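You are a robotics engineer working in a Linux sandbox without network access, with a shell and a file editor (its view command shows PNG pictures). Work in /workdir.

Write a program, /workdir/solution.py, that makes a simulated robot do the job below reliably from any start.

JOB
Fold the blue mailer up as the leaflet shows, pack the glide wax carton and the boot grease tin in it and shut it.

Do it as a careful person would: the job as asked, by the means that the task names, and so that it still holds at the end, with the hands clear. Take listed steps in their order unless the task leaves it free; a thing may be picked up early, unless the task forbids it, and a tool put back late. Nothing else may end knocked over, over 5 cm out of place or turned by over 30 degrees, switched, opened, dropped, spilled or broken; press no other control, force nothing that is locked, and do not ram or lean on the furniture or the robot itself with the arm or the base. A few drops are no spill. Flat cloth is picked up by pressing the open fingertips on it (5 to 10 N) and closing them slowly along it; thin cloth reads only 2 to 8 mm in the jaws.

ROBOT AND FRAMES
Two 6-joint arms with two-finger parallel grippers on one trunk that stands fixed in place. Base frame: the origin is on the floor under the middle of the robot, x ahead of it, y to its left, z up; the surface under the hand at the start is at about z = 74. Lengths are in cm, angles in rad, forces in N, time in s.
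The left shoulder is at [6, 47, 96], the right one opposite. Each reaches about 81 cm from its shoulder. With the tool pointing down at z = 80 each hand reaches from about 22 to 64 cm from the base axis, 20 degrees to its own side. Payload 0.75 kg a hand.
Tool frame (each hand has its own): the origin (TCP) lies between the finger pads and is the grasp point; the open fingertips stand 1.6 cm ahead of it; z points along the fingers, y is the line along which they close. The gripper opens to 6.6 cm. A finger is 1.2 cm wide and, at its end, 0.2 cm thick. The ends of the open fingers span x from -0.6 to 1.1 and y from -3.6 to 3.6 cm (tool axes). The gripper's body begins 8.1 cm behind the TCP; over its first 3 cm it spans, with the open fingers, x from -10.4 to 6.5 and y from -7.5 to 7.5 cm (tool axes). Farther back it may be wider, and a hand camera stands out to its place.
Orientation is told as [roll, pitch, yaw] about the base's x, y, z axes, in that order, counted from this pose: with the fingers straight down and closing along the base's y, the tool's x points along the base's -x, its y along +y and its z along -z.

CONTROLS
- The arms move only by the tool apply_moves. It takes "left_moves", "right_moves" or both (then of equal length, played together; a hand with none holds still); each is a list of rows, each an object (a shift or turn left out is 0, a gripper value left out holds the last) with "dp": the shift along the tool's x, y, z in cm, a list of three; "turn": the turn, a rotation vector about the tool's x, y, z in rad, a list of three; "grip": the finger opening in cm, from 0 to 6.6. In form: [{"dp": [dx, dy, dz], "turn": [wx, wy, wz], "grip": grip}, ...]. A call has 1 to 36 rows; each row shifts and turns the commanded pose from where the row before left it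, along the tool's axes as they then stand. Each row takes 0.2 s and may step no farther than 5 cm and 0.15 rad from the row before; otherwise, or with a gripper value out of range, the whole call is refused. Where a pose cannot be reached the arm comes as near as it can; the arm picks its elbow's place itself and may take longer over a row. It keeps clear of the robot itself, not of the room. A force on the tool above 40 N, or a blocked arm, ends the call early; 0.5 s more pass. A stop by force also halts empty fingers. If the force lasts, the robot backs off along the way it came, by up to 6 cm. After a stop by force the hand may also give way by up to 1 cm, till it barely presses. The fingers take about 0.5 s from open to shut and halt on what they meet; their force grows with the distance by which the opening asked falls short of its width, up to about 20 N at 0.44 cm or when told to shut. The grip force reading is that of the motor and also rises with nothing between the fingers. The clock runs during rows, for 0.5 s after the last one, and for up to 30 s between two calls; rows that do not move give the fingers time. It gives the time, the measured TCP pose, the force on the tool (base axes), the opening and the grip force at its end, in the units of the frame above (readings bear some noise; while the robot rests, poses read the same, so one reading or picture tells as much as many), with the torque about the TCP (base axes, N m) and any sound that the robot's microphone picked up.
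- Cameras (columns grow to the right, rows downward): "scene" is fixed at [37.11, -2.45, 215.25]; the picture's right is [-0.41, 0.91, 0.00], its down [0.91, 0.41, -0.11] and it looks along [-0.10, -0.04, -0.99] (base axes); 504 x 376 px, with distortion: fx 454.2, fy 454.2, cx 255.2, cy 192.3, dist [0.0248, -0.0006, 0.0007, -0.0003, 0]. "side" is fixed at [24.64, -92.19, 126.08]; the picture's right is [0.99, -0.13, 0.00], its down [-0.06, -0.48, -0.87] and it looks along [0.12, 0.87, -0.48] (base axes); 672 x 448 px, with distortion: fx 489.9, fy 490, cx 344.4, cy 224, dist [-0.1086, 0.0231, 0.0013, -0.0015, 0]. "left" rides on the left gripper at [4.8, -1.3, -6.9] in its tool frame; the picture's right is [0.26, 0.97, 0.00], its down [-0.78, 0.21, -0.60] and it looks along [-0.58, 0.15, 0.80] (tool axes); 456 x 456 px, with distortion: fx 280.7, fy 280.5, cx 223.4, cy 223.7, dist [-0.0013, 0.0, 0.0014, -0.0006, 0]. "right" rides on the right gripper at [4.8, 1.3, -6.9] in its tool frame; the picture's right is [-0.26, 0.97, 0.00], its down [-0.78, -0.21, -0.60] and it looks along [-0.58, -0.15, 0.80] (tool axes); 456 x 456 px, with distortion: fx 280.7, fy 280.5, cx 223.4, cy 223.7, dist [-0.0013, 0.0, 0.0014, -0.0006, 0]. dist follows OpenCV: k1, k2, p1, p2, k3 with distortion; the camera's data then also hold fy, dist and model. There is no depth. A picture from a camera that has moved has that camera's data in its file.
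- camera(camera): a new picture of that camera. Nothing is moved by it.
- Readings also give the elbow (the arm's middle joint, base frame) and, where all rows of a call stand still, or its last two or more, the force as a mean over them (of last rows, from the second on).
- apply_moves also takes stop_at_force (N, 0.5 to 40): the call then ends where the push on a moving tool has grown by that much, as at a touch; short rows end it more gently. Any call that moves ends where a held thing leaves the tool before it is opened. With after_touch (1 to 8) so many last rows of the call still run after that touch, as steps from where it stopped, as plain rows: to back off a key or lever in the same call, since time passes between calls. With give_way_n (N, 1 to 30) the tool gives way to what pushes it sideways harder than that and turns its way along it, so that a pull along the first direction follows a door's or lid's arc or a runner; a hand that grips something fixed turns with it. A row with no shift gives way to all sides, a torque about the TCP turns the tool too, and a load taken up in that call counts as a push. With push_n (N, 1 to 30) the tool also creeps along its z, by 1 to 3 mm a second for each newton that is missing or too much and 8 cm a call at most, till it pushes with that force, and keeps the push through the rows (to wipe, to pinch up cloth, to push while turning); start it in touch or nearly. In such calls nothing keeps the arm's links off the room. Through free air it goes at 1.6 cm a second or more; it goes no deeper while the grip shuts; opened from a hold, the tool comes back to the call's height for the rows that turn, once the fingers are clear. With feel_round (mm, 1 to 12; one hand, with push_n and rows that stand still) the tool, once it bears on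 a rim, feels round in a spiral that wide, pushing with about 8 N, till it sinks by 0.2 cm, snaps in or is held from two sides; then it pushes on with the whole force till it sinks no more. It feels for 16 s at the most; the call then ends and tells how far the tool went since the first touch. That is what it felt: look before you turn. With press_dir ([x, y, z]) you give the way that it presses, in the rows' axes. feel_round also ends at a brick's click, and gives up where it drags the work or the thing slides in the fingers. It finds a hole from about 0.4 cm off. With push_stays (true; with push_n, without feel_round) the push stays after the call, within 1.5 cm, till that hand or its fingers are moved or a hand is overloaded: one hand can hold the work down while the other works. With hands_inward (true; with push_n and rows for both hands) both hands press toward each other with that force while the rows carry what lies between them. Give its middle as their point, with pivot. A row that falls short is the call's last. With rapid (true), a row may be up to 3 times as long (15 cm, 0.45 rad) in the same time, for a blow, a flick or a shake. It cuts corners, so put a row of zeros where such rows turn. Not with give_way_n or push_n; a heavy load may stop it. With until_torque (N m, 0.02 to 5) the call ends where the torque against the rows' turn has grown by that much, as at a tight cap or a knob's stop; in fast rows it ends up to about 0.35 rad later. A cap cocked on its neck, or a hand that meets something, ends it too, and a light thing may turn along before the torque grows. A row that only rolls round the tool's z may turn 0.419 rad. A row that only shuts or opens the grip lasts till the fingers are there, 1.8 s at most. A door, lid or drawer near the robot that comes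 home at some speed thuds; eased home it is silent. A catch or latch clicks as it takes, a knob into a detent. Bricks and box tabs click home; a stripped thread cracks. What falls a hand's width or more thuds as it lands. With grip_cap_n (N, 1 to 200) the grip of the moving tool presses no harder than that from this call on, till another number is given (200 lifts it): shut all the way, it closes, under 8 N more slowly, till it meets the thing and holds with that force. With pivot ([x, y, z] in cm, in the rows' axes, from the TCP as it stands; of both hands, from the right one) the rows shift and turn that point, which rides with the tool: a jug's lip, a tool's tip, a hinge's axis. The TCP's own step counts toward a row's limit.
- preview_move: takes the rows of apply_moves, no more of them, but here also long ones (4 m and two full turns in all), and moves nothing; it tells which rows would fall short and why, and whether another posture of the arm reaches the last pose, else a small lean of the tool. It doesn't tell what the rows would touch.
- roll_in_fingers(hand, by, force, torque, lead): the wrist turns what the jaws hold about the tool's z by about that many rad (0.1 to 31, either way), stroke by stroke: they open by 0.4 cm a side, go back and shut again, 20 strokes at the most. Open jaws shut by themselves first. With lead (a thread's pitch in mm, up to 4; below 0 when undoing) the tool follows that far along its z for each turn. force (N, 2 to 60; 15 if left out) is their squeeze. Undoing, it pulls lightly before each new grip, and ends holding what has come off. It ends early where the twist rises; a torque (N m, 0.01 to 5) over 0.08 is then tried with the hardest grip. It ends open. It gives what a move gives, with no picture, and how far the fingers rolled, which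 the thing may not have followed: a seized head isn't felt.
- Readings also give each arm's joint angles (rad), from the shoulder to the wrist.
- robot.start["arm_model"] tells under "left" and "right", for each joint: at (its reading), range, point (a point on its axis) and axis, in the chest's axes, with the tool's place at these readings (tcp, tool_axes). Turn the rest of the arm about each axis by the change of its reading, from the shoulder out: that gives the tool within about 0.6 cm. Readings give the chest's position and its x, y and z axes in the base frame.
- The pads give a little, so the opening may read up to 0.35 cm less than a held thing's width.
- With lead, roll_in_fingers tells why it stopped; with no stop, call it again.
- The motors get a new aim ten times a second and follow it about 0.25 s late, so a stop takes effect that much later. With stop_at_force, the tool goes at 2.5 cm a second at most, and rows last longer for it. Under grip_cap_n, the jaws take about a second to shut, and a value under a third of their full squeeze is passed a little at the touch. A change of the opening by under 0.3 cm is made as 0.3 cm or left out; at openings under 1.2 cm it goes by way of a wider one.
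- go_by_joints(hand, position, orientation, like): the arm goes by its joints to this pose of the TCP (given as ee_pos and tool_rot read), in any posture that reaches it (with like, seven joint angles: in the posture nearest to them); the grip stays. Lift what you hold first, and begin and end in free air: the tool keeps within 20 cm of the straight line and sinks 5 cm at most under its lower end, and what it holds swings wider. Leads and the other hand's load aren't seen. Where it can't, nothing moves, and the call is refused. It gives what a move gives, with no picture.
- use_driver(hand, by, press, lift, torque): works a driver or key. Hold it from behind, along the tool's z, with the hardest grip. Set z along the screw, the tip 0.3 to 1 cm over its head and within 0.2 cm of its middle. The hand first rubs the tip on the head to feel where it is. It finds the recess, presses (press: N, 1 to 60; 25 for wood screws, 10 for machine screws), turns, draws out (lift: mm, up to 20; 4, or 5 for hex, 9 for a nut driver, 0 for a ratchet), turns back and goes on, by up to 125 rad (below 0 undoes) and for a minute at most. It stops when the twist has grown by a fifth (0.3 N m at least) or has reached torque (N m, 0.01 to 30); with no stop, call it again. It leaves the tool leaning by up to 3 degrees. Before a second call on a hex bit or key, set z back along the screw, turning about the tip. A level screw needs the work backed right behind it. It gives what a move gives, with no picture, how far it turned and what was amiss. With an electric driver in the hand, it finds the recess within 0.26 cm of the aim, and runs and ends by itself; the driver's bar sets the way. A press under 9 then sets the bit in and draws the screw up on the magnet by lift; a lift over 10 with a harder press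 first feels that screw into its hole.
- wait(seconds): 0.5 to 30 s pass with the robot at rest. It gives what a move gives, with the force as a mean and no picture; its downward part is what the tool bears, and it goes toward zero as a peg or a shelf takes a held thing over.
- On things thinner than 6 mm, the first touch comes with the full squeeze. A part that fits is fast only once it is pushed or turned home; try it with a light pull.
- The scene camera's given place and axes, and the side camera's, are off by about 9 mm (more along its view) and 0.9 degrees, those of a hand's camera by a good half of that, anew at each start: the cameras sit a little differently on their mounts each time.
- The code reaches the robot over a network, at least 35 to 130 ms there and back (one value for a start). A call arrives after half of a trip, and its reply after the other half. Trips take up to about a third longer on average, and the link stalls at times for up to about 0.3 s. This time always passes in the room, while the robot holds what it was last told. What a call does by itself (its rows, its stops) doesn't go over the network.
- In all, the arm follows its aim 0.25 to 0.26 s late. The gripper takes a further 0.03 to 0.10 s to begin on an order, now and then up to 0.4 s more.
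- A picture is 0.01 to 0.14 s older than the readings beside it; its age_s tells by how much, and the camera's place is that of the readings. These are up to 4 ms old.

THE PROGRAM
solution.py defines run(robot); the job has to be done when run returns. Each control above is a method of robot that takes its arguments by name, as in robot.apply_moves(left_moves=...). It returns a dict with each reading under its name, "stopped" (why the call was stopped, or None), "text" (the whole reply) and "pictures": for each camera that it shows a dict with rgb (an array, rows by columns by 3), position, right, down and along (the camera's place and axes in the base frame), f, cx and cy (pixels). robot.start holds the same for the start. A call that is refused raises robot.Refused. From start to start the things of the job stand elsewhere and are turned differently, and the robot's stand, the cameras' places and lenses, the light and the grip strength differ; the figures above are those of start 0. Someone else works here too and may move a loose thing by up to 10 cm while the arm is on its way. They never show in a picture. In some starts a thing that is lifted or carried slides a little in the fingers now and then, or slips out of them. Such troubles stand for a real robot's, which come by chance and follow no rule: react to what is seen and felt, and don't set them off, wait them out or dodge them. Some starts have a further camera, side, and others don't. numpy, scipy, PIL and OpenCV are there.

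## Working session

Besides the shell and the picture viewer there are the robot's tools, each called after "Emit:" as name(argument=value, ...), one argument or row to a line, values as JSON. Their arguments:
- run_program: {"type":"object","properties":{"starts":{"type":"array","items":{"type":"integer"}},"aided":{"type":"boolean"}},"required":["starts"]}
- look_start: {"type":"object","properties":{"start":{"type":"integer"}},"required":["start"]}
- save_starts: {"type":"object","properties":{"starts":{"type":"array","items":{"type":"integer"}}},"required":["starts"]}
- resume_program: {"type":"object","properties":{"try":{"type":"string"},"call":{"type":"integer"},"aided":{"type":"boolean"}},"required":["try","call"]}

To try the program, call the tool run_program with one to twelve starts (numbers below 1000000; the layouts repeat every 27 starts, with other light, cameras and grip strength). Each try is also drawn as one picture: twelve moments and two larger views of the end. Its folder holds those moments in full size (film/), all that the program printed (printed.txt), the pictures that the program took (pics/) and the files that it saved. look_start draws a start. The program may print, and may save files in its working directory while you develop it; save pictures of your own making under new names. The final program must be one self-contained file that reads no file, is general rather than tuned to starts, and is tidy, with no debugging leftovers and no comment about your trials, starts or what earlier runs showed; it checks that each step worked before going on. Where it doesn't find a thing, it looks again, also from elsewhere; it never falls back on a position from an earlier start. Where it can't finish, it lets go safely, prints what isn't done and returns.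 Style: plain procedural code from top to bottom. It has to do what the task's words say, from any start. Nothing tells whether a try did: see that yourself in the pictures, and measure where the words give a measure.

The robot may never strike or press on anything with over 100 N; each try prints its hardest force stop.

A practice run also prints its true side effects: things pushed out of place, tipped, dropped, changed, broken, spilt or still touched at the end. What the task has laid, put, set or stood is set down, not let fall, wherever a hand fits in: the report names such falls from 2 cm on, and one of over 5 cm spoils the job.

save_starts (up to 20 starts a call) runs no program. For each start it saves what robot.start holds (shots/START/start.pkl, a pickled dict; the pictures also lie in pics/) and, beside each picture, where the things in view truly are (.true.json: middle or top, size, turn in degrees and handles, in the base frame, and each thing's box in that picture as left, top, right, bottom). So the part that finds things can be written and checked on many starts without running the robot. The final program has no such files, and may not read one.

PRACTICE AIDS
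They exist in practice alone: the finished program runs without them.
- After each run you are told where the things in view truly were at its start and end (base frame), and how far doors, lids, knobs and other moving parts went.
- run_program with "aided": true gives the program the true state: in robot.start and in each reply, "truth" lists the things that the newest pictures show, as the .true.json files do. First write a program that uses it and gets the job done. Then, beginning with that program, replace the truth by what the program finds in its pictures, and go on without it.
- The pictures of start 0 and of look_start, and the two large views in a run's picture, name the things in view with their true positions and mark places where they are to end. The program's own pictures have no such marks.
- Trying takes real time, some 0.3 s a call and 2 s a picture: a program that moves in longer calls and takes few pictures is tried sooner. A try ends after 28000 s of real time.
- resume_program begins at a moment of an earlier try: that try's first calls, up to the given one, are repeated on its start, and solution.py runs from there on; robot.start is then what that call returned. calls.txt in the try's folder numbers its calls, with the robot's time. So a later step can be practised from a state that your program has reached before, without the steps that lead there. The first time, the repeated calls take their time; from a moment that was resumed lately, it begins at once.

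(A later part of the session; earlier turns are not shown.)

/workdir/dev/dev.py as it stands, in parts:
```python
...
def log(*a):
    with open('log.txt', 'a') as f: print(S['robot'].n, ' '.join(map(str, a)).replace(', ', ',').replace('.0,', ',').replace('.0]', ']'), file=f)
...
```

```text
truly, parts that move: blue mailer right inner wall turns from 90 (shut) to 0 (open) degrees: 0 at the start, 0 to 3.5 on the way, 1.2 at the end; blue mailer right wall top turns from 90 (shut) to 0 (open) degrees: 0 at the start, 0 to 4 on the way, 1.1 at the end; blue mailer right outer wall turns from 90 (shut) to 0 (open) degrees: -0 at the start, -0 to 56 on the way, 27.2 at the end; blue mailer right front ear turns from 90 (shut) to 0 (open) degrees: -0 at the start, -3.3 to 142.8 on the way, 85 at the end; blue mailer right back ear turns from 90 (shut) to 0 (open) degrees: 0 at the start, 0 to 151.3 on the way, 88.5 at the end; blue mailer left back ear turns from 90 (shut) to 0 (open) degrees: 0 at the start, 0 to 161.4 on the way, 90.1 at the end; blue mailer left outer wall turns from 90 (shut) to 0 (open) degrees: -0 at the start, -0 to 11 on the way, 0.3 at the end; blue mailer left wall top turns from 90 (shut) to 0 (open) degrees: 0 at the start, 0 to 0.2 on the way, 0.2 at the end
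TROUBLE the right side does not lift

start 34: the program ran to its end; ended at 1294 s after 645 calls; force stops 1, the hardest at 40 N; side effects: none; picture: runs/058_start34/film.png
truly, at the start (base frame, cm): blue mailer middle [28.9, -1.3, 74.1], turned -107.0 degrees; glide wax carton middle [33.5, 30.8, 74.9], turned 96.0 degrees; blue mailer inside top [29.3, -1.4, 74.3], turned -107.0 degrees; boot grease tin middle [42.6, -38.5, 74.9], turned -160.0 degrees; blue mailer right back ear middle [33.7, -14.8, 74.1], turned to 0.0 degrees (shut 90.0, open 0.0); blue mailer left wall top middle [33.6, 14.0, 74.1], turned to 0.0 degrees (shut 90.0, open 0.0); blue mailer left outer wall middle [32.6, 10.7, 74.1], turned to -0.0 degrees (shut 90.0, open 0.0); blue mailer right outer wall middle [25.2, -13.2, 74.1], turned to -0.0 degrees (shut 90.0, open 0.0); blue mailer left inner wall middle [34.7, 17.3, 74.1], turned to 0.0 degrees (shut 90.0, open 0.0); blue mailer right wall top middle [24.1, -16.5, 74.1], turned to 0.0 degrees (shut 90.0, open 0.0); blue mailer left front ear middle [24.0, 12.3, 74.1], turned to -0.0 degrees (shut 90.0, open 0.0); blue mailer right lid wing middle [42.5, -16.5, 74.1], turned to 0.0 degrees (shut 90.0, open 0.0); blue mailer back wall middle [37.3, -3.9, 74.1], turned to -0.0 degrees (shut 90.0, open 0.0); blue mailer left back ear middle [40.6, 7.1, 74.1], turned to 0.0 degrees (shut 90.0, open 0.0); blue mailer right inner wall middle [23.1, -19.8, 74.1], turned to 0.0 degrees (shut 90.0, open 0.0); blue mailer lid middle [45.5, -6.5, 74.1], turned to -0.0 degrees (shut 90.0, open 0.0)
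truly, at the end (base frame, cm): blue mailer middle [35.4, 0.9, 74.1], turned -88.0 degrees; glide wax carton middle [35.7, 4.4, 75.2], turned 4.0 degrees; blue mailer inside top [35.8, 0.9, 74.3], turned -88.0 degrees; boot grease tin middle [35.8, -2.1, 75.2], turned -123.0 degrees; blue mailer left wall top middle [35.1, 9.9, 80.5], turned to 82.3 degrees (shut 90.0, open 0.0); blue mailer left outer wall middle [35.1, 10.2, 77.3], turned to 89.6 degrees (shut 90.0, open 0.0); blue mailer right wall top middle [35.8, -8.1, 80.5], turned to 84.8 degrees (shut 90.0, open 0.0); blue mailer left front ear middle [31.9, 9.8, 77.2], turned to 89.5 degrees (shut 90.0, open 0.0); blue mailer left inner wall middle [35.1, 9.5, 77.4], turned to 97.0 degrees (shut 90.0, open 0.0); blue mailer left back ear middle [38.2, 10.0, 77.1], turned to 89.5 degrees (shut 90.0, open 0.0); blue mailer left lid wing middle [35.2, 8.5, 78.0], turned to 103.2 degrees (shut 90.0, open 0.0); blue mailer right outer wall middle [35.8, -8.5, 77.3], turned to 89.6 degrees (shut 90.0, open 0.0); blue mailer right front ear middle [32.6, -8.3, 77.2], turned to 89.5 degrees (shut 90.0, open 0.0); blue mailer right inner wall middle [35.8, -7.8, 77.4], turned to 94.5 degrees (shut 90.0, open 0.0); blue mailer right back ear middle [38.9, -8.0, 77.1], turned to 89.5 degrees (shut 90.0, open 0.0); blue mailer right lid wing middle [35.9, -6.8, 78.0], turned to 103.2 degrees (shut 90.0, open 0.0)
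truly, parts that move: blue mailer right back ear turns from 90 (shut) to 0 (open) degrees: 0 at the start, 0 to 150.8 on the way, 89.5 at the end; blue mailer left wall top turns from 90 (shut) to 0 (open) degrees: 0 at the start, 0 to 98.9 on the way, 82.3 at the end; blue mailer left outer wall turns from 90 (shut) to 0 (open) degrees: -0 at the start, -0.2 to 90.4 on the way, 89.6 at the end; blue mailer right outer wall turns from 90 (shut) to 0 (open) degrees: -0 at the start, -0 to 90.4 on the way, 89.6 at the end; blue mailer left inner wall turns from 90 (shut) to 0 (open) degrees: 0 at the start, 0 to 108.6 on the way, 97 at the end; blue mailer right wall top turns from 90 (shut) to 0 (open) degrees: 0 at the start, -0.1 to 95 on the way, 84.8 at the end; blue mailer left front ear turns from 90 (shut) to 0 (open) degrees: -0 at the start, -2.8 to 146.6 on the way, 89.5 at the end; blue mailer right lid wing turns from 90 (shut) to 0 (open) degrees: 0 at the start, 0 to 172 on the way, 103.2 at the end

start 36: the program ran to its end; ended at 718 s after 369 calls; force stops 0; side effects: none; picture: runs/058_start36/film.png
truly, at the start (base frame, cm): blue mailer middle [23.1, -10.3, 74.1], turned -99.0 degrees; glide wax carton middle [34.5, 23.0, 74.9], turned -93.0 degrees; blue mailer inside top [23.5, -10.4, 74.3], turned -99.0 degrees; boot grease tin middle [34.9, -40.9, 74.9], turned -36.0 degrees; blue mailer right lid wing middle [38.8, -23.4, 74.1], turned to 0.0 degrees (shut 90.0, open 0.0); blue mailer right back ear middle [29.9, -23.0, 74.1], turned to 0.0 degrees (shut 90.0, open 0.0); blue mailer right inner wall middle [20.1, -29.5, 74.1], turned to 0.0 degrees (shut 90.0, open 0.0); blue mailer right wall top middle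 [20.7, -26.1, 74.1], turned to 0.0 degrees (shut 90.0, open 0.0); blue mailer right outer wall middle [21.2, -22.7, 74.1], turned to -0.0 degrees (shut 90.0, open 0.0); blue mailer left wall top middle [25.6, 5.4, 74.1], turned to 0.0 degrees (shut 90.0, open 0.0); blue mailer left outer wall middle [25.0, 2.0, 74.1], turned to -0.0 degrees (shut 90.0, open 0.0); blue mailer left inner wall middle [26.1, 8.8, 74.1], turned to 0.0 degrees (shut 90.0, open 0.0); blue mailer left back ear middle [33.4, -0.3, 74.1], turned to 0.0 degrees (shut 90.0, open 0.0); blue mailer lid middle [40.3, -13.0, 74.1], turned to -0.0 degrees (shut 90.0, open 0.0); blue mailer back wall middle [31.8, -11.7, 74.1], turned to -0.0 degrees (shut 90.0, open 0.0); blue mailer tuck flap middle [48.5, -14.3, 74.1], turned to -0.0 degrees (shut 90.0, open 0.0)
truly, at the end (base frame, cm): blue mailer middle [32.4, -1.4, 74.9], turned -86.0 degrees; glide wax carton middle [44.3, 31.0, 74.9], turned -164.0 degrees; blue mailer inside top [32.8, -1.3, 75.0], turned -86.0 degrees; boot grease tin middle [45.1, -40.9, 74.9], turned -17.0 degrees; blue mailer right inner wall middle [33.7, -20.7, 74.9], turned to -0.0 degrees (shut 90.0, open 0.0); blue mailer left inner wall middle [31.1, 18.0, 74.9], turned to 0.0 degrees (shut 90.0, open 0.0); blue mailer right wall top middle [33.5, -17.3, 74.9], turned to -0.0 degrees (shut 90.0, open 0.0); blue mailer right front ear middle [29.6, -11.5, 78.8], turned to 68.1 degrees (shut 90.0, open 0.0); blue mailer left wall top middle [31.3, 14.6, 74.9], turned to -0.0 degrees (shut 90.0, open 0.0); blue mailer right outer wall middle [33.2, -13.8, 74.9], turned to 0.1 degrees (shut 90.0, open 0.0); blue mailer left outer wall middle [31.6, 11.1, 74.9],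 turned to 0.0 degrees (shut 90.0, open 0.0); blue mailer right back ear middle [41.5, -10.0, 76.7], turned to 85.0 degrees (shut 90.0, open 0.0); blue mailer left front ear middle [28.5, 7.6, 78.8], turned to 85.6 degrees (shut 90.0, open 0.0); blue mailer left back ear middle [40.2, 10.7, 74.2], turned to -0.2 degrees (shut 90.0, open 0.0); blue mailer left lid wing middle [49.1, 10.3, 74.3], turned to 1.2 degrees (shut 90.0, open 0.0); blue mailer right lid wing middle [50.5, -10.7, 74.3], turned to 0.1 degrees (shut 90.0, open 0.0)
truly, parts that move: blue mailer right lid wing turns from 90 (shut) to 0 (open) degrees: 0 at the start, 0 to 0.1 on the way, 0.1 at the end; blue mailer right back ear turns from 90 (shut) to 0 (open) degrees: 0 at the start, 0 to 153 on the way, 85 at the end; blue mailer right inner wall turns from 90 (shut) to 0 (open) degrees: 0 at the start, 0 to 0 on the way, -0 at the end; blue mailer right wall top turns from 90 (shut) to 0 (open) degrees: 0 at the start, 0 to 0 on the way, -0 at the end; blue mailer right outer wall turns from 90 (shut) to 0 (open) degrees: -0 at the start, -0.2 to 0.2 on the way, 0.1 at the end; blue mailer left wall top turns from 90 (shut) to 0 (open) degrees: 0 at the start, 0 to 0 on the way, -0 at the end; blue mailer left outer wall turns from 90 (shut) to 0 (open) degrees: -0 at the start, -0.1 to 0.6 on the way, 0 at the end; blue mailer left inner wall turns from 90 (shut) to 0 (open) degrees: 0 at the start, 0 to 0 on the way, 0 at the end
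TROUBLE the left back ear does not stay folded

start 37: the program ran to its end; ended at 1278 s after 661 calls; force stops 1, the hardest at 40 N; side effects: none; picture: runs/058_start37/film.png
truly, at the start (base frame, cm): blue mailer middle [34.5, -5.7, 74.1], turned -129.0 degrees; glide wax carton middle [37.7, 24.1, 74.9], turned -14.0 degrees; blue mailer inside top [34.8, -6.0, 74.3], turned -129.0 degrees; boot grease tin middle [42.3, -40.3, 74.9], turned 41.0 degrees; blue mailer left front ear middle [35.0, 8.6, 74.1], turned to -0.0 degrees (shut 90.0, open 0.0); blue mailer left outer wall middle [42.3, 4.0, 74.1], turned to -0.0 degrees (shut 90.0, open 0.0); blue mailer front wall middle [27.6, -0.2, 74.1], turned to 0.0 degrees (shut 90.0, open 0.0); blue mailer left wall top middle [44.5, 6.7, 74.1], turned to 0.0 degrees (shut 90.0, open 0.0); blue mailer right lid wing middle [41.4, -24.9, 74.1], turned to 0.0 degrees (shut 90.0, open 0.0); blue mailer left inner wall middle [46.7, 9.3, 74.1], turned to 0.0 degrees (shut 90.0, open 0.0); blue mailer right back ear middle [33.9, -20.1, 74.1], turned to 0.0 degrees (shut 90.0, open 0.0); blue mailer left back ear middle [48.4, -2.3, 74.1], turned to 0.0 degrees (shut 90.0, open 0.0); blue mailer lid middle [48.0, -16.8, 74.1], turned to -0.0 degrees (shut 90.0, open 0.0); blue mailer right outer wall middle [26.6, -15.4, 74.1], turned to -0.0 degrees (shut 90.0, open 0.0); blue mailer right wall top middle [24.4, -18.2, 74.1], turned to 0.0 degrees (shut 90.0, open 0.0); blue mailer back wall middle [41.3, -11.3, 74.1], turned to -0.0 degrees (shut 90.0, open 0.0)
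truly, at the end (base frame, cm): blue mailer middle [33.8, 0.1, 74.1], turned -85.0 degrees; glide wax carton middle [34.0, 3.6, 75.2], turned 6.0 degrees; blue mailer inside top [34.2, 0.1, 74.3], turned -85.0 degrees; boot grease tin middle [34.6, -2.7, 75.2], turned 96.0 degrees; blue mailer left wall top middle [33.0, 9.1, 80.5], turned to 82.4 degrees (shut 90.0, open 0.0); blue mailer right wall top middle [34.6, -8.9, 80.5], turned to 83.2 degrees (shut 90.0, open 0.0); blue mailer left outer wall middle [33.0, 9.4, 77.3], turned to 89.6 degrees (shut 90.0, open 0.0); blue mailer left back ear middle [36.1, 9.4, 77.1], turned to 89.5 degrees (shut 90.0, open 0.0); blue mailer right outer wall middle [34.6, -9.2, 77.3], turned to 89.6 degrees (shut 90.0, open 0.0); blue mailer right front ear middle [31.4, -9.1, 77.2], turned to 89.5 degrees (shut 90.0, open 0.0); blue mailer left inner wall middle [33.0, 8.7, 77.4], turned to 96.9 degrees (shut 90.0, open 0.0); blue mailer left front ear middle [29.8, 8.8, 77.2], turned to 89.5 degrees (shut 90.0, open 0.0); blue mailer right inner wall middle [34.6, -8.5, 77.4], turned to 96.1 degrees (shut 90.0, open 0.0); blue mailer left lid wing middle [33.2, 7.8, 78.0], turned to 103.2 degrees (shut 90.0, open 0.0); blue mailer right back ear middle [37.7, -8.6, 77.1], turned to 89.5 degrees (shut 90.0, open 0.0); blue mailer right lid wing middle [34.6, -7.5, 78.0], turned to 103.2 degrees (shut 90.0, open 0.0)
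truly, parts that move: blue mailer left front ear turns from 90 (shut) to 0 (open) degrees: -0 at the start, -3 to 148 on the way, 89.5 at the end; blue mailer left outer wall turns from 90 (shut) to 0 (open) degrees: -0 at the start, -0 to 90.4 on the way, 89.6 at the end; blue mailer front wall turns from 90 (shut) to 0 (open) degrees: 0 at the start, 0 to 136.9 on the way, 89.2 at the end; blue mailer left wall top turns from 90 (shut) to 0 (open) degrees: 0 at the start, 0 to 99.4 on the way, 82.4 at the end; blue mailer right lid wing turns from 90 (shut) to 0 (open) degrees: 0 at the start, 0 to 172 on the way, 103.2 at the end; blue mailer left inner wall turns from 90 (shut) to 0 (open) degrees: 0 at the start, 0 to 108.5 on the way, 96.9 at the end; blue mailer right back ear turns from 90 (shut) to 0 (open) degrees: 0 at the start, 0 to 156.3 on the way, 89.5 at the end; blue mailer left back ear turns from 90 (shut) to 0 (open) degrees: 0 at the start, 0 to 156.9 on the way, 89.5 at the end

start 38: the program ran to its end; ended at 1326 s after 673 calls; force stops 0; side effects: none; picture: runs/058_start38/film.png
truly, at the start (base frame, cm): blue mailer middle [27.5, -2.4, 74.1], turned -117.0 degrees; glide wax carton middle [32.0, 27.8, 74.9], turned 71.0 degrees; blue mailer inside top [27.8, -2.6, 74.3], turned -117.0 degrees; boot grease tin middle [42.1, -40.5, 74.9], turned -16.0 degrees; blue mailer left outer wall middle [33.1, 8.7, 74.1], turned to -0.0 degrees (shut 90.0, open 0.0); blue mailer left wall top middle [34.7, 11.8, 74.1], turned to 0.0 degrees (shut 90.0, open 0.0); blue mailer left back ear middle [40.4, 3.9, 74.1], turned to 0.0 degrees (shut 90.0, open 0.0); blue mailer left inner wall middle [36.2, 14.9, 74.1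], turned to 0.0 degrees (shut 90.0, open 0.0); blue mailer left front ear middle [24.9, 11.7, 74.1], turned to -0.0 degrees (shut 90.0, open 0.0); blue mailer back wall middle [35.3, -6.4, 74.1], turned to -0.0 degrees (shut 90.0, open 0.0); blue mailer left lid wing middle [47.8, -0.9, 74.1], turned to 0.0 degrees (shut 90.0, open 0.0); blue mailer front wall middle [19.6, 1.5, 74.1], turned to 0.0 degrees (shut 90.0, open 0.0); blue mailer lid middle [43.0, -10.3, 74.1], turned to -0.0 degrees (shut 90.0, open 0.0); blue mailer right back ear middle [30.0, -16.6, 74.1], turned to 0.0 degrees (shut 90.0, open 0.0); blue mailer right lid wing middle [38.3, -19.7, 74.1], turned to 0.0 degrees (shut 90.0, open 0.0); blue mailer right outer wall middle [21.8, -13.6, 74.1], turned to -0.0 degrees (shut 90.0, open 0.0)
truly, at the end (base frame, cm): blue mailer middle [35.7, 0.3, 74.1], turned -89.0 degrees; glide wax carton middle [36.1, 4.1, 75.2], turned 2.0 degrees; blue mailer inside top [36.1, 0.3, 74.3], turned -89.0 degrees; boot grease tin middle [36.1, -2.5, 75.2], turned 24.0 degrees; blue mailer left wall top middle [35.5, 9.3, 80.5], turned to 82.1 degrees (shut 90.0, open 0.0); blue mailer left outer wall middle [35.5, 9.7, 77.3], turned to 89.6 degrees (shut 90.0, open 0.0); blue mailer right wall top middle [35.9, -8.7, 80.5], turned to 81.2 degrees (shut 90.0, open 0.0); blue mailer left front ear middle [32.4, 9.3, 77.2], turned to 89.5 degrees (shut 90.0, open 0.0); blue mailer left inner wall middle [35.5, 9.0, 77.4], turned to 97.2 degrees (shut 90.0, open 0.0); blue mailer left back ear middle [38.6, 9.4, 77.1], turned to 89.5 degrees (shut 90.0, open 0.0); blue mailer left lid wing middle [35.7, 8.0, 78.0], turned to 103.2 degrees (shut 90.0, open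 0.0); blue mailer right outer wall middle [35.9, -9.0, 77.3], turned to 89.6 degrees (shut 90.0, open 0.0); blue mailer right inner wall middle [35.9, -8.3, 77.5], turned to 98.0 degrees (shut 90.0, open 0.0); blue mailer right back ear middle [38.9, -8.6, 77.1], turned to 89.5 degrees (shut 90.0, open 0.0); blue mailer right lid wing middle [35.9, -7.3, 78.0], turned to 103.2 degrees (shut 90.0, open 0.0); blue mailer lid middle [35.7, 0.3, 80.2], turned to 91.3 degrees (shut 90.0, open 0.0)
truly, parts that move: blue mailer left outer wall turns from 90 (shut) to 0 (open) degrees: -0 at the start, -0 to 90.4 on the way, 89.6 at the end; blue mailer left wall top turns from 90 (shut) to 0 (open) degrees: 0 at the start, -0.1 to 99.5 on the way, 82.1 at the end; blue mailer left back ear turns from 90 (shut) to 0 (open) degrees: 0 at the start, 0 to 172 on the way, 89.5 at the end; blue mailer left inner wall turns from 90 (shut) to 0 (open) degrees: 0 at the start, 0 to 99.4 on the way, 97.2 at the end; blue mailer left front ear turns from 90 (shut) to 0 (open) degrees: -0 at the start, -2.2 to 148.4 on the way, 89.5 at the end; blue mailer back wall turns from 90 (shut) to 0 (open) degrees: -0 at the start, -0 to 91.1 on the way, 91.1 at the end; blue mailer left lid wing turns from 90 (shut) to 0 (open) degrees: 0 at the start, 0 to 172 on the way, 103.2 at the end; blue mailer front wall turns from 90 (shut) to 0 (open) degrees: 0 at the start, 0 to 136.2 on the way, 89.3 at the end

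start 39: the program ran to its end; ended at 1431 s after 704 calls; force stops 0; side effects: none; picture: runs/058_start39/film.png
truly, at the start (base frame, cm): blue mailer middle [30.7, -8.0, 74.1], turned -117.0 degrees; glide wax carton middle [30.5, 21.4, 74.9], turned -139.0 degrees; blue mailer inside top [31.0, -8.1, 74.3], turned -117.0 degrees; boot grease tin middle [46.2, -36.8, 74.9], turned -147.0 degrees; blue mailer right back ear middle [33.3, -22.1, 74.1], turned to 0.0 degrees (shut 90.0, open 0.0); blue mailer left front ear middle [28.1, 6.2, 74.1], turned to -0.0 degrees (shut 90.0, open 0.0); blue mailer right lid wing middle [41.6, -25.2, 74.1], turned to 0.0 degrees (shut 90.0, open 0.0); blue mailer left outer wall middle [36.3, 3.2, 74.1], turned to -0.0 degrees (shut 90.0, open 0.0); blue mailer right outer wall middle [25.1, -19.1, 74.1], turned to -0.0 degrees (shut 90.0, open 0.0); blue mailer front wall middle [22.8, -4.0, 74.1], turned to 0.0 degrees (shut 90.0, open 0.0); blue mailer left wall top middle [37.8, 6.3, 74.1], turned to 0.0 degrees (shut 90.0, open 0.0); blue mailer right wall top middle [23.5, -22.3, 74.1], turned to 0.0 degrees (shut 90.0, open 0.0); blue mailer back wall middle [38.6, -11.9, 74.1], turned to -0.0 degrees (shut 90.0, open 0.0); blue mailer right inner wall middle [22.0, -25.3, 74.1], turned to 0.0 degrees (shut 90.0, open 0.0); blue mailer left inner wall middle [39.4, 9.4, 74.1], turned to 0.0 degrees (shut 90.0, open 0.0); blue mailer lid middle [46.3, -15.8, 74.1], turned to -0.0 degrees (shut 90.0, open 0.0)
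truly, at the end (base frame, cm): blue mailer middle [34.3, 0.2, 74.1], turned -86.0 degrees; glide wax carton middle [34.2, 4.0, 75.2], turned -175.0 degrees; blue mailer inside top [34.7, 0.2, 74.3], turned -86.0 degrees; boot grease tin middle [34.5, -2.5, 75.2], turned -95.0 degrees; blue mailer left wall top middle [33.7, 9.2, 80.5], turned to 82.6 degrees (shut 90.0, open 0.0); blue mailer right wall top middle [34.8, -8.8, 80.5], turned to 78.5 degrees (shut 90.0, open 0.0); blue mailer left outer wall middle [33.7, 9.5, 77.3], turned to 89.6 degrees (shut 90.0, open 0.0); blue mailer left back ear middle [36.8, 9.4, 77.1], turned to 89.5 degrees (shut 90.0, open 0.0); blue mailer left inner wall middle [33.7, 8.8, 77.4], turned to 96.7 degrees (shut 90.0, open 0.0); blue mailer left front ear middle [30.5, 9.0, 77.2], turned to 89.5 degrees (shut 90.0, open 0.0); blue mailer left lid wing middle [33.9, 7.9, 78.0], turned to 103.2 degrees (shut 90.0, open 0.0); blue mailer right outer wall middle [34.8, -9.1, 77.3], turned to 89.7 degrees (shut 90.0, open 0.0); blue mailer right inner wall middle [34.8, -8.4, 77.5], turned to 100.7 degrees (shut 90.0, open 0.0); blue mailer right back ear middle [37.9, -8.6, 77.1], turned to 89.5 degrees (shut 90.0, open 0.0); blue mailer right lid wing middle [34.8, -7.4, 78.0], turned to 103.3 degrees (shut 90.0, open 0.0); blue mailer lid middle [34.3, 0.2, 80.2], turned to 91.2 degrees (shut 90.0, open 0.0)
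truly, parts that move: blue mailer right back ear turns from 90 (shut) to 0 (open) degrees: 0 at the start, 0 to 153.9 on the way, 89.5 at the end; blue mailer left front ear turns from 90 (shut) to 0 (open) degrees: -0 at the start, -3 to 148.4 on the way, 89.5 at the end; blue mailer right lid wing turns from 90 (shut) to 0 (open) degrees: 0 at the start, -0.1 to 172 on the way, 103.3 at the end; blue mailer left outer wall turns from 90 (shut) to 0 (open) degrees: -0 at the start, -9.4 to 90.3 on the way, 89.6 at the end; blue mailer right outer wall turns from 90 (shut) to 0 (open) degrees: -0 at the start, -0 to 90.4 on the way, 89.7 at the end; blue mailer front wall turns from 90 (shut) to 0 (open) degrees: 0 at the start, 0 to 136.9 on the way, 89.2 at the end; blue mailer left wall top turns from 90 (shut) to 0 (open) degrees: 0 at the start, -18.4 to 98.4 on the way, 82.6 at the end; blue mailer right wall top turns from 90 (shut) to 0 (open) degrees: 0 at the start, -0.1 to 97 on the way, 78.5 at the end

start 40: the program ran to its end; ended at 1294 s after 646 calls; force stops 1, the hardest at 40 N; side effects: none; picture: runs/058_start40/film.png
truly, at the start (base frame, cm): blue mailer middle [36.8, 0.3, 74.1], turned -91.0 degrees; glide wax carton middle [48.6, 25.7, 74.9], turned -35.0 degrees; blue mailer inside top [37.2, 0.2, 74.3], turned -91.0 degrees; boot grease tin middle [44.0, -35.3, 74.9], turned -97.0 degrees; blue mailer left outer wall middle [37.0, 12.7, 74.1], turned to -0.0 degrees (shut 90.0, open 0.0); blue mailer left front ear middle [28.3, 11.9, 74.1], turned to -0.0 degrees (shut 90.0, open 0.0); blue mailer left wall top middle [37.1, 16.2, 74.1], turned to 0.0 degrees (shut 90.0, open 0.0); blue mailer left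 inner wall middle [37.2, 19.7, 74.1], turned to 0.0 degrees (shut 90.0, open 0.0); blue mailer right wall top middle [36.5, -15.7, 74.1], turned to 0.0 degrees (shut 90.0, open 0.0); blue mailer right outer wall middle [36.6, -12.2, 74.1], turned to -0.0 degrees (shut 90.0, open 0.0); blue mailer front wall middle [28.0, 0.4, 74.1], turned to 0.0 degrees (shut 90.0, open 0.0); blue mailer right front ear middle [27.9, -11.1, 74.1], turned to -0.0 degrees (shut 90.0, open 0.0); blue mailer right inner wall middle [36.5, -19.2, 74.1], turned to 0.0 degrees (shut 90.0, open 0.0); blue mailer left back ear middle [45.7, 11.6, 74.1], turned to 0.0 degrees (shut 90.0, open 0.0); blue mailer back wall middle [45.6, 0.1, 74.1], turned to -0.0 degrees (shut 90.0, open 0.0); blue mailer right back ear middle [45.3, -11.4, 74.1], turned to 0.0 degrees (shut 90.0, open 0.0)
truly, at the end (base frame, cm): blue mailer middle [33.6, 1.2, 74.1], turned -84.0 degrees; glide wax carton middle [33.7, 4.8, 75.2], turned -175.0 degrees; blue mailer inside top [34.0, 1.3, 74.3], turned -84.0 degrees; boot grease tin middle [34.3, -1.7, 75.2], turned -54.0 degrees; blue mailer left wall top middle [32.7, 10.2, 80.5], turned to 84.8 degrees (shut 90.0, open 0.0); blue mailer left outer wall middle [32.7, 10.5, 77.3], turned to 89.6 degrees (shut 90.0, open 0.0); blue mailer right wall top middle [34.5, -7.7, 80.5], turned to 79.8 degrees (shut 90.0, open 0.0); blue mailer left back ear middle [35.8, 10.5, 77.1], turned to 89.5 degrees (shut 90.0, open 0.0); blue mailer left inner wall middle [32.8, 9.8, 77.4], turned to 94.5 degrees (shut 90.0, open 0.0); blue mailer left front ear middle [29.6, 9.9, 77.2], turned to 89.5 degrees (shut 90.0, open 0.0); blue mailer left lid wing middle [32.9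, 8.9, 78.0], turned to 103.2 degrees (shut 90.0, open 0.0); blue mailer right outer wall middle [34.5, -8.1, 77.3], turned to 89.6 degrees (shut 90.0, open 0.0); blue mailer right front ear middle [31.3, -8.0, 77.2], turned to 89.5 degrees (shut 90.0, open 0.0); blue mailer right inner wall middle [34.4, -7.4, 77.5], turned to 99.5 degrees (shut 90.0, open 0.0); blue mailer right back ear middle [37.5, -7.4, 77.1], turned to 89.5 degrees (shut 90.0, open 0.0); blue mailer right lid wing middle [34.4, -6.4, 78.0], turned to 103.2 degrees (shut 90.0, open 0.0)
truly, parts that move: blue mailer left outer wall turns from 90 (shut) to 0 (open) degrees: -0 at the start, -0 to 90.4 on the way, 89.6 at the end; blue mailer left front ear turns from 90 (shut) to 0 (open) degrees: -0 at the start, -2.1 to 138.1 on the way, 89.5 at the end; blue mailer left wall top turns from 90 (shut) to 0 (open) degrees: 0 at the start, -0.1 to 99.2 on the way, 84.8 at the end; blue mailer left inner wall turns from 90 (shut) to 0 (open) degrees: 0 at the start, 0 to 98.9 on the way, 94.5 at the end; blue mailer right wall top turns from 90 (shut) to 0 (open) degrees: 0 at the start, 0 to 88.2 on the way, 79.8 at the end; blue mailer right outer wall turns from 90 (shut) to 0 (open) degrees: -0 at the start, -0 to 90.4 on the way, 89.6 at the end; blue mailer front wall turns from 90 (shut) to 0 (open) degrees: 0 at the start, 0 to 136.2 on the way, 89.2 at the end; blue mailer right front ear turns from 90 (shut) to 0 (open) degrees: -0 at the start, -2.1 to 147.3 on the way, 89.5 at the end

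start 43: the program ran to its end; ended at 1475 s after 767 calls; force stops 0; side effects: none; picture: runs/058_start43/film.png
truly, at the start (base frame, cm): blue mailer middle [34.5, -8.1, 74.1], turned -114.0 degrees; glide wax carton middle [31.6, 20.6, 74.9], turned 148.0 degrees; blue mailer inside top [34.8, -8.3, 74.3], turned -114.0 degrees; boot grease tin middle [30.5, -40.8, 74.9], turned 110.0 degrees; blue mailer left front ear middle [31.3, 6.0, 74.1], turned to -0.0 degrees (shut 90.0, open 0.0); blue mailer left outer wall middle [39.6, 3.3, 74.1], turned to -0.0 degrees (shut 90.0, open 0.0); blue mailer left wall top middle [41.1, 6.5, 74.1], turned to 0.0 degrees (shut 90.0, open 0.0); blue mailer right back ear middle [37.6, -22.1, 74.1], turned to 0.0 degrees (shut 90.0, open 0.0); blue mailer left inner wall middle [42.5, 9.6, 74.1], turned to 0.0 degrees (shut 90.0, open 0.0); blue mailer right lid wing middle [46.0, -24.9, 74.1], turned to 0.0 degrees (shut 90.0, open 0.0); blue mailer right wall top middle [27.8, -22.6, 74.1], turned to 0.0 degrees (shut 90.0, open 0.0); blue mailer right inner wall middle [26.4, -25.8, 74.1], turned to 0.0 degrees (shut 90.0, open 0.0); blue mailer right outer wall middle [29.3, -19.5, 74.1], turned to -0.0 degrees (shut 90.0, open 0.0); blue mailer front wall middle [26.5, -4.5, 74.1], turned to 0.0 degrees (shut 90.0, open 0.0); blue mailer left back ear middle [47.1, -1.2, 74.1], turned to 0.0 degrees (shut 90.0, open 0.0); blue mailer back wall middle [42.5, -11.7, 74.1], turned to -0.0 degrees (shut 90.0, open 0.0)
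truly, at the end (base frame, cm): blue mailer middle [35.2, 1.3, 74.1], turned -88.0 degrees; glide wax carton middle [35.9, 5.1, 75.2], turned 6.0 degrees; blue mailer inside top [35.6, 1.3, 74.3], turned -88.0 degrees; boot grease tin middle [35.3, -1.5, 75.2], turned 168.0 degrees; blue mailer left wall top middle [34.9, 10.3, 80.5], turned to 82.6 degrees (shut 90.0, open 0.0); blue mailer left outer wall middle [34.9, 10.6, 77.3], turned to 89.6 degrees (shut 90.0, open 0.0); blue mailer right wall top middle [35.6, -7.8, 80.5], turned to 81.8 degrees (shut 90.0, open 0.0); blue mailer left front ear middle [31.8, 10.2, 77.2], turned to 89.5 degrees (shut 90.0, open 0.0); blue mailer left inner wall middle [34.9, 9.9, 77.4], turned to 96.7 degrees (shut 90.0, open 0.0); blue mailer left back ear middle [38.0, 10.4, 77.1], turned to 89.5 degrees (shut 90.0, open 0.0); blue mailer left lid wing middle [35.1, 8.9, 78.0], turned to 103.2 degrees (shut 90.0, open 0.0); blue mailer right outer wall middle [35.6, -8.1, 77.3], turned to 89.6 degrees (shut 90.0, open 0.0); blue mailer right front ear middle [32.4, -7.9, 77.2], turned to 89.5 degrees (shut 90.0, open 0.0); blue mailer right inner wall middle [35.5, -7.4, 77.4], turned to 97.5 degrees (shut 90.0, open 0.0); blue mailer right back ear middle [38.6, -7.6, 77.1], turned to 89.5 degrees (shut 90.0, open 0.0); blue mailer right lid wing middle [35.6, -6.4, 78.0], turned to 103.2 degrees (shut 90.0, open 0.0)
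truly, parts that move: blue mailer left front ear turns from 90 (shut) to 0 (open) degrees: -0 at the start, -2.4 to 145.1 on the way, 89.5 at the end; blue mailer left outer wall turns from 90 (shut) to 0 (open) degrees: -0 at the start, -0.3 to 90.4 on the way, 89.6 at the end; blue mailer left wall top turns from 90 (shut) to 0 (open) degrees: 0 at the start, -0.1 to 99.2 on the way, 82.6 at the end; blue mailer right back ear turns from 90 (shut) to 0 (open) degrees: 0 at the start, 0 to 156.2 on the way, 89.5 at the end; blue mailer left inner wall turns from 90 (shut) to 0 (open) degrees: 0 at the start, 0 to 99 on the way, 96.7 at the end; blue mailer right lid wing turns from 90 (shut) to 0 (open) degrees: 0 at the start, -1 to 172 on the way, 103.2 at the end; blue mailer right wall top turns from 90 (shut) to 0 (open) degrees: 0 at the start, -0.1 to 99.3 on the way, 81.8 at the end; blue mailer right inner wall turns from 90 (shut) to 0 (open) degrees: 0 at the start, 0 to 109.9 on the way, 97.5 at the end

start 45: the program ran to its end; ended at 1438 s after 739 calls; force stops 1, the hardest at 40 N; side effects: none; picture: runs/058_start45/film.png
truly, at the start (base frame, cm): blue mailer middle [30.6, 2.2, 74.1], turned -129.0 degrees; glide wax carton middle [27.3, 43.1, 74.9], turned 94.0 degrees; blue mailer inside top [30.9, 2.0, 74.3], turned -129.0 degrees; boot grease tin middle [49.5, -26.9, 74.9], turned 142.0 degrees; blue mailer back wall middle [37.5, -3.3, 74.1], turned to -0.0 degrees (shut 90.0, open 0.0); blue mailer right back ear middle [30.1, -12.2, 74.1], turned to 0.0 degrees (shut 90.0, open 0.0); blue mailer lid middle [44.2, -8.7, 74.1], turned to -0.0 degrees (shut 90.0, open 0.0); blue mailer right lid wing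 middle [37.6, -16.9, 74.1], turned to 0.0 degrees (shut 90.0, open 0.0); blue mailer right outer wall middle [22.8, -7.5, 74.1], turned to -0.0 degrees (shut 90.0, open 0.0); blue mailer right wall top middle [20.6, -10.2, 74.1], turned to 0.0 degrees (shut 90.0, open 0.0); blue mailer left front ear middle [31.0, 16.6, 74.1], turned to -0.0 degrees (shut 90.0, open 0.0); blue mailer left back ear middle [44.5, 5.7, 74.1], turned to 0.0 degrees (shut 90.0, open 0.0); blue mailer left lid wing middle [50.8, -0.5, 74.1], turned to 0.0 degrees (shut 90.0, open 0.0); blue mailer tuck flap middle [50.6, -13.9, 74.1], turned to -0.0 degrees (shut 90.0, open 0.0); blue mailer right inner wall middle [18.4, -12.9, 74.1], turned to 0.0 degrees (shut 90.0, open 0.0); blue mailer left inner wall middle [42.8, 17.3, 74.1], turned to 0.0 degrees (shut 90.0, open 0.0)
truly, at the end (base frame, cm): blue mailer middle [34.8, 1.1, 74.1], turned -85.0 degrees; glide wax carton middle [34.9, 4.7, 75.2], turned 6.0 degrees; blue mailer inside top [35.2, 1.1, 74.3], turned -85.0 degrees; boot grease tin middle [35.8, -1.8, 75.2], turned 164.0 degrees; blue mailer left wall top middle [34.0, 10.1, 80.5], turned to 82.4 degrees (shut 90.0, open 0.0); blue mailer left outer wall middle [34.0, 10.4, 77.3], turned to 89.6 degrees (shut 90.0, open 0.0); blue mailer left back ear middle [37.1, 10.3, 77.1], turned to 89.5 degrees (shut 90.0, open 0.0); blue mailer left inner wall middle [34.1, 9.7, 77.4], turned to 96.9 degrees (shut 90.0, open 0.0); blue mailer left front ear middle [30.9, 9.8, 77.2], turned to 89.5 degrees (shut 90.0, open 0.0); blue mailer right wall top middle [35.6, -7.9, 80.5], turned to 81.1 degrees (shut 90.0, open 0.0); blue mailer left lid wing middle [34.3, 8.7, 78.0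], turned to 103.3 degrees (shut 90.0, open 0.0); blue mailer right outer wall middle [35.6, -8.3, 77.3], turned to 89.6 degrees (shut 90.0, open 0.0); blue mailer right inner wall middle [35.6, -7.5, 77.5], turned to 98.2 degrees (shut 90.0, open 0.0); blue mailer right back ear middle [38.7, -7.6, 77.1], turned to 89.5 degrees (shut 90.0, open 0.0); blue mailer right lid wing middle [35.6, -6.6, 78.0], turned to 103.2 degrees (shut 90.0, open 0.0); blue mailer lid middle [34.9, 1.1, 80.2], turned to 91.3 degrees (shut 90.0, open 0.0)
truly, parts that move: blue mailer back wall turns from 90 (shut) to 0 (open) degrees: -0 at the start, -0 to 91.2 on the way, 91.1 at the end; blue mailer right back ear turns from 90 (shut) to 0 (open) degrees: 0 at the start, 0 to 155.4 on the way, 89.5 at the end; blue mailer lid turns from 90 (shut) to 0 (open) degrees: -0 at the start, -1.2 to 91.3 on the way, 91.3 at the end; blue mailer right lid wing turns from 90 (shut) to 0 (open) degrees: 0 at the start, 0 to 172 on the way, 103.2 at the end; blue mailer right outer wall turns from 90 (shut) to 0 (open) degrees: -0 at the start, -0 to 90.4 on the way, 89.6 at the end; blue mailer right wall top turns from 90 (shut) to 0 (open) degrees: 0 at the start, -0.1 to 86.3 on the way, 81.1 at the end; blue mailer left front ear turns from 90 (shut) to 0 (open) degrees: -0 at the start, -1.7 to 140 on the way, 89.5 at the end; blue mailer left back ear turns from 90 (shut) to 0 (open) degrees: 0 at the start, 0 to 166.6 on the way, 89.5 at the end

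start 51: the program ran to its end; ended at 1361 s after 720 calls; force stops 0; side effects: none; picture: runs/058_start51/film.png
truly, at the start (base frame, cm): blue mailer middle [23.2, 1.2, 74.1], turned -92.0 degrees; glide wax carton middle [41.8, 29.1, 74.9], turned 110.0 degrees; blue mailer inside top [23.6, 1.2, 74.3], turned -92.0 degrees; boot grease tin middle [46.5, -15.4, 74.9], turned 71.0 degrees; blue mailer right lid wing middle [40.2, -10.0, 74.1], turned to 0.0 degrees (shut 90.0, open 0.0); blue mailer right back ear middle [31.4, -10.6, 74.1], turned to 0.0 degrees (shut 90.0, open 0.0); blue mailer lid middle [40.6, 0.5, 74.1], turned to -0.0 degrees (shut 90.0, open 0.0); blue mailer tuck flap middle [48.9, 0.1, 74.1], turned to -0.0 degrees (shut 90.0, open 0.0); blue mailer back wall middle [32.0, 0.8, 74.1], turned to -0.0 degrees (shut 90.0, open 0.0); blue mailer right outer wall middle [22.7, -11.3, 74.1], turned to -0.0 degrees (shut 90.0, open 0.0); blue mailer right wall top middle [22.5, -14.8, 74.1], turned to 0.0 degrees (shut 90.0, open 0.0); blue mailer right inner wall middle [22.4, -18.2, 74.1], turned to 0.0 degrees (shut 90.0, open 0.0); blue mailer left lid wing middle [41.1, 11.0, 74.1], turned to 0.0 degrees (shut 90.0, open 0.0); leaflet middle [68.3, -4.2, 87.3], turned -92.0 degrees; blue mailer left back ear middle [32.4, 12.3, 74.1], turned to 0.0 degrees (shut 90.0, open 0.0); blue mailer left inner wall middle [24.0, 20.6, 74.1], turned to 0.0 degrees (shut 90.0, open 0.0)
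truly, at the end (base frame, cm): blue mailer middle [34.7, 1.5, 74.1], turned -86.0 degrees; glide wax carton middle [34.9, 5.4, 75.2], turned 5.0 degrees; blue mailer inside top [35.1, 1.5, 74.3], turned -86.0 degrees; boot grease tin middle [35.2, -1.2, 75.2], turned 110.0 degrees; blue mailer left wall top middle [34.0, 10.5, 80.5], turned to 82.1 degrees (shut 90.0, open 0.0); blue mailer left outer wall middle [34.0, 10.8, 77.3], turned to 89.6 degrees (shut 90.0, open 0.0); blue mailer right wall top middle [35.4, -7.5, 80.5], turned to 83.5 degrees (shut 90.0, open 0.0); blue mailer left inner wall middle [34.0, 10.1, 77.4], turned to 97.1 degrees (shut 90.0, open 0.0); blue mailer left back ear middle [37.1, 10.7, 77.1], turned to 89.5 degrees (shut 90.0, open 0.0); blue mailer left lid wing middle [34.2, 9.2, 78.0], turned to 103.3 degrees (shut 90.0, open 0.0); blue mailer right outer wall middle [35.4, -7.8, 77.3], turned to 89.6 degrees (shut 90.0, open 0.0); blue mailer right inner wall middle [35.3, -7.1, 77.4], turned to 95.8 degrees (shut 90.0, open 0.0); blue mailer right back ear middle [38.4, -7.2, 77.1], turned to 89.5 degrees (shut 90.0, open 0.0); blue mailer right lid wing middle [35.3, -6.1, 78.0], turned to 103.2 degrees (shut 90.0, open 0.0); blue mailer lid middle [34.7, 1.5, 80.2], turned to 91.3 degrees (shut 90.0, open 0.0); blue mailer back wall middle [40.2, 1.9, 77.3], turned to 91.1 degrees (shut 90.0, open 0.0)
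truly, parts that move: blue mailer right lid wing turns from 90 (shut) to 0 (open) degrees: 0 at the start, 0 to 172 on the way, 103.2 at the end; blue mailer right back ear turns from 90 (shut) to 0 (open) degrees: 0 at the start, 0 to 150.6 on the way, 89.5 at the end; blue mailer lid turns from 90 (shut) to 0 (open) degrees: -0 at the start, -0.9 to 91.3 on the way, 91.3 at the end; blue mailer tuck flap turns from 90 (shut) to 0 (open) degrees: -0 at the start, -0 to 115.2 on the way, 88.3 at the end; blue mailer back wall turns from 90 (shut) to 0 (open) degrees: -0 at the start, -0 to 91.2 on the way, 91.1 at the end; blue mailer right outer wall turns from 90 (shut) to 0 (open) degrees: -0 at the start, -0 to 90.4 on the way, 89.6 at the end; blue mailer right wall top turns from 90 (shut) to 0 (open) degrees: 0 at the start, -0.1 to 93.1 on the way, 83.5 at the end; blue mailer right inner wall turns from 90 (shut) to 0 (open) degrees: 0 at the start, 0 to 110.2 on the way, 95.8 at the end
```

```bash
cd /workdir && cat > dev/batch.py <<'E'
import sys,glob,re
for d in sorted(glob.glob('/workdir/runs/%s_*'%sys.argv[1])):
    L=open(d+'/log.txt').read().split('\n'); ev=[]; step=''
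    cnt={}
    for l in L:
        w=l.split()
        if len(w)<2: continue
        if w[1]=='==': step=w[2]
        if w[1]=='SAVED' and w[2]=='right': step='lock_left'
        cnt[step,w[1]]=cnt.get((step,w[1]),0)+1
        if w[1]=='STOP': ev.append('%s STOP(%s)'%(w[0],' '.join(w[2:])[:38]))
        if w[1]=='TROUBLE': ev.append(l)
        if w[1]=='obs':
            m=re.search(r'ag=(\d+)/(\d+) d=(\S+),(\S+),(\S+)',l)
            if m:
                a,b,x,y,t=map(float,m.groups()); bad=[q for q in w if q[0]=='!' and abs(eval(q.split('=')[1].replace('/','-')))>7]
                if a<200 or b>0.3*a or max(abs(x),abs(y))>0.7 or abs(t)>2.5 or bad: ev.append('%s obs %d/%d d=%.1f,%.1f,%.0f %s'%(w[0],a,b,x,y,t,' '.join(bad)))
    keys=[('clear_table','picked'),('clear_table','dragged'),('raise_walls','ease'),('raise_walls','top'),('raise_walls','wall'),('fold_ears','ear'),('fold_ears','top'),('fold_ears','wall'),('lock_sides','rolled'),('lock_sides','low'),('lock_left','rolled'),('lock_left','low'),('pack_things','picked'),('fold_lid','twisted'),('fold_lid','folded'),('shut_mailer','press')]
    caps=['%d'%sum(v for (s,k),v in cnt.items() if s==st and k.startswith('press')) for st in ('lock_sides','lock_left')]
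    last=[l for l in L if ' obs ' in l][-1]
    print(d.split('start')[1],' '.join('%s%d'%(k[:4],cnt.get((s,k),0)) for s,k in keys),'pr',*caps,'|',*re.findall(r' (L=\S+|T=\S+)',last))
    for e in ev: print('     ',e)
E
python3 dev/batch.py 058
```

```text
30 pick1 drag2 ease1 top1 wall1 ear2 top2 wall3 roll1 low1 roll1 low1 pick2 twis2 fold2 pres1 pr 2 0 | L=90 T=93
      203 obs 511/81 d=-1.2,-0.1,-0 
      272 STOP(stopped in row 1 (left hand): the forc)
32 pick1 drag2 ease1 top1 wall1 ear2 top1 wall3 roll1 low1 roll1 low1 pick2 twis2 fold2 pres1 pr 3 0 | L=89 T=93
      203 obs 494/93 d=-1.2,-0.1,-0 
      337 STOP(None ["10 (row 10: the arm can't take )
33 pick2 drag4 ease1 top1 wall1 ear3 top1 wall3 roll3 low0 roll0 low0 pick0 twis0 fold0 pres0 pr 0 0 |
      266 obs 519/120 d=-1.1,-0.2,-0 
      413 STOP(None ["12 (row 12: the arm can't take )
      415 STOP(None ["w 1 (row 1: the arm can't take )
      453 TROUBLE the right side does not lift
34 pick1 drag2 ease1 top1 wall1 ear2 top1 wall3 roll1 low1 roll1 low1 pick3 twis2 fold2 pres1 pr 3 0 | L=90 T=81
      206 obs 571/93 d=-1.2,0.2,-0 
      368 STOP(None ["e arm can: row 3 (row 3: the ar)
      369 STOP(None ["arm can: row 1 (row 1: the arm )
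      375 STOP(stopped in row 2 (right hand): the for)
36 pick2 drag2 ease2 top1 wall1 ear2 top3 wall0 roll0 low0 roll0 low0 pick0 twis0 fold0 pres0 pr 0 0 |
      252 obs 473/86 d=-1.0,-0.0,-0 
      359 TROUBLE the left back ear does not stay folded
37 pick1 drag4 ease1 top1 wall1 ear2 top1 wall3 roll1 low1 roll1 low1 pick2 twis2 fold2 pres1 pr 2 0 | L=89 T=85
      235 obs 543/90 d=-1.2,0.1,0 
      299 STOP(stopped in row 1 (left hand): the forc)
38 pick1 drag4 ease1 top1 wall1 ear2 top1 wall3 roll1 low1 roll1 low1 pick3 twis2 fold2 pres1 pr 6 0 | L=88 T=87
      230 obs 510/89 d=-1.2,0.1,0 
      363 STOP(None ["10 (row 10: the arm can't take )
39 pick1 drag4 ease1 top1 wall1 ear2 top1 wall3 roll1 low1 roll3 low1 pick3 twis2 fold2 pres1 pr 3 0 | L=89 T=93
      224 obs 520/90 d=-1.3,0.0,-1 
      397 STOP(None ["e arm can: row 3 (row 3: the ar)
      411 STOP(None ["e arm can: row 2 (row 2: the ar)
      417 obs 662/35 d=-0.1,0.2,0 !lbe=88/58
      432 obs 670/31 d=-0.1,0.1,-0 !lbe=87/59
      447 obs 641/34 d=-0.1,0.1,-0 !lbe=87/59
40 pick1 drag2 ease1 top1 wall1 ear2 top1 wall3 roll1 low1 roll1 low1 pick2 twis2 fold2 pres1 pr 10 0 | L=90 T=83
      205 obs 541/101 d=-1.2,-0.1,-0 
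      270 STOP(stopped in row 1 (left hand): the forc)
      423 STOP(None ["10 (row 10: the arm can't take )
      592 obs 539/22 d=0.0,0.1,-0 !T=64/55
43 pick2 drag6 ease1 top1 wall2 ear2 top2 wall3 roll1 low1 roll1 low1 pick2 twis2 fold2 pres1 pr 2 0 | L=90 T=97
      323 obs 545/102 d=-1.2,0.2,0 
      478 STOP(None ["10 (row 10: the arm can't take )
45 pick2 drag4 ease2 top1 wall1 ear2 top2 wall3 roll1 low1 roll1 low1 pick2 twis2 fold2 pres1 pr 4 0 | L=89 T=91
      284 obs 515/94 d=-1.1,-0.1,0 
      355 STOP(stopped in row 1 (left hand): the forc)
51 pick2 drag4 ease1 top1 wall1 ear2 top2 wall3 roll1 low1 roll1 low1 pick2 twis2 fold2 pres1 pr 3 2 | L=87 T=87
      270 obs 486/72 d=-1.1,-0.2,-0 
      629 obs 359/17 d=0.1,-0.0,0 !T=69/55
      648 obs 350/31 d=-0.0,-0.1,0 !T=69/55
      663 obs 305/14 d=0.1,-0.1,-0 !T=68/55
      680 obs 328/13 d=0.1,-0.0,-1 !T=67/55
      700 obs 382/11 d=0.1,-0.0,-0 !T=65/55
```

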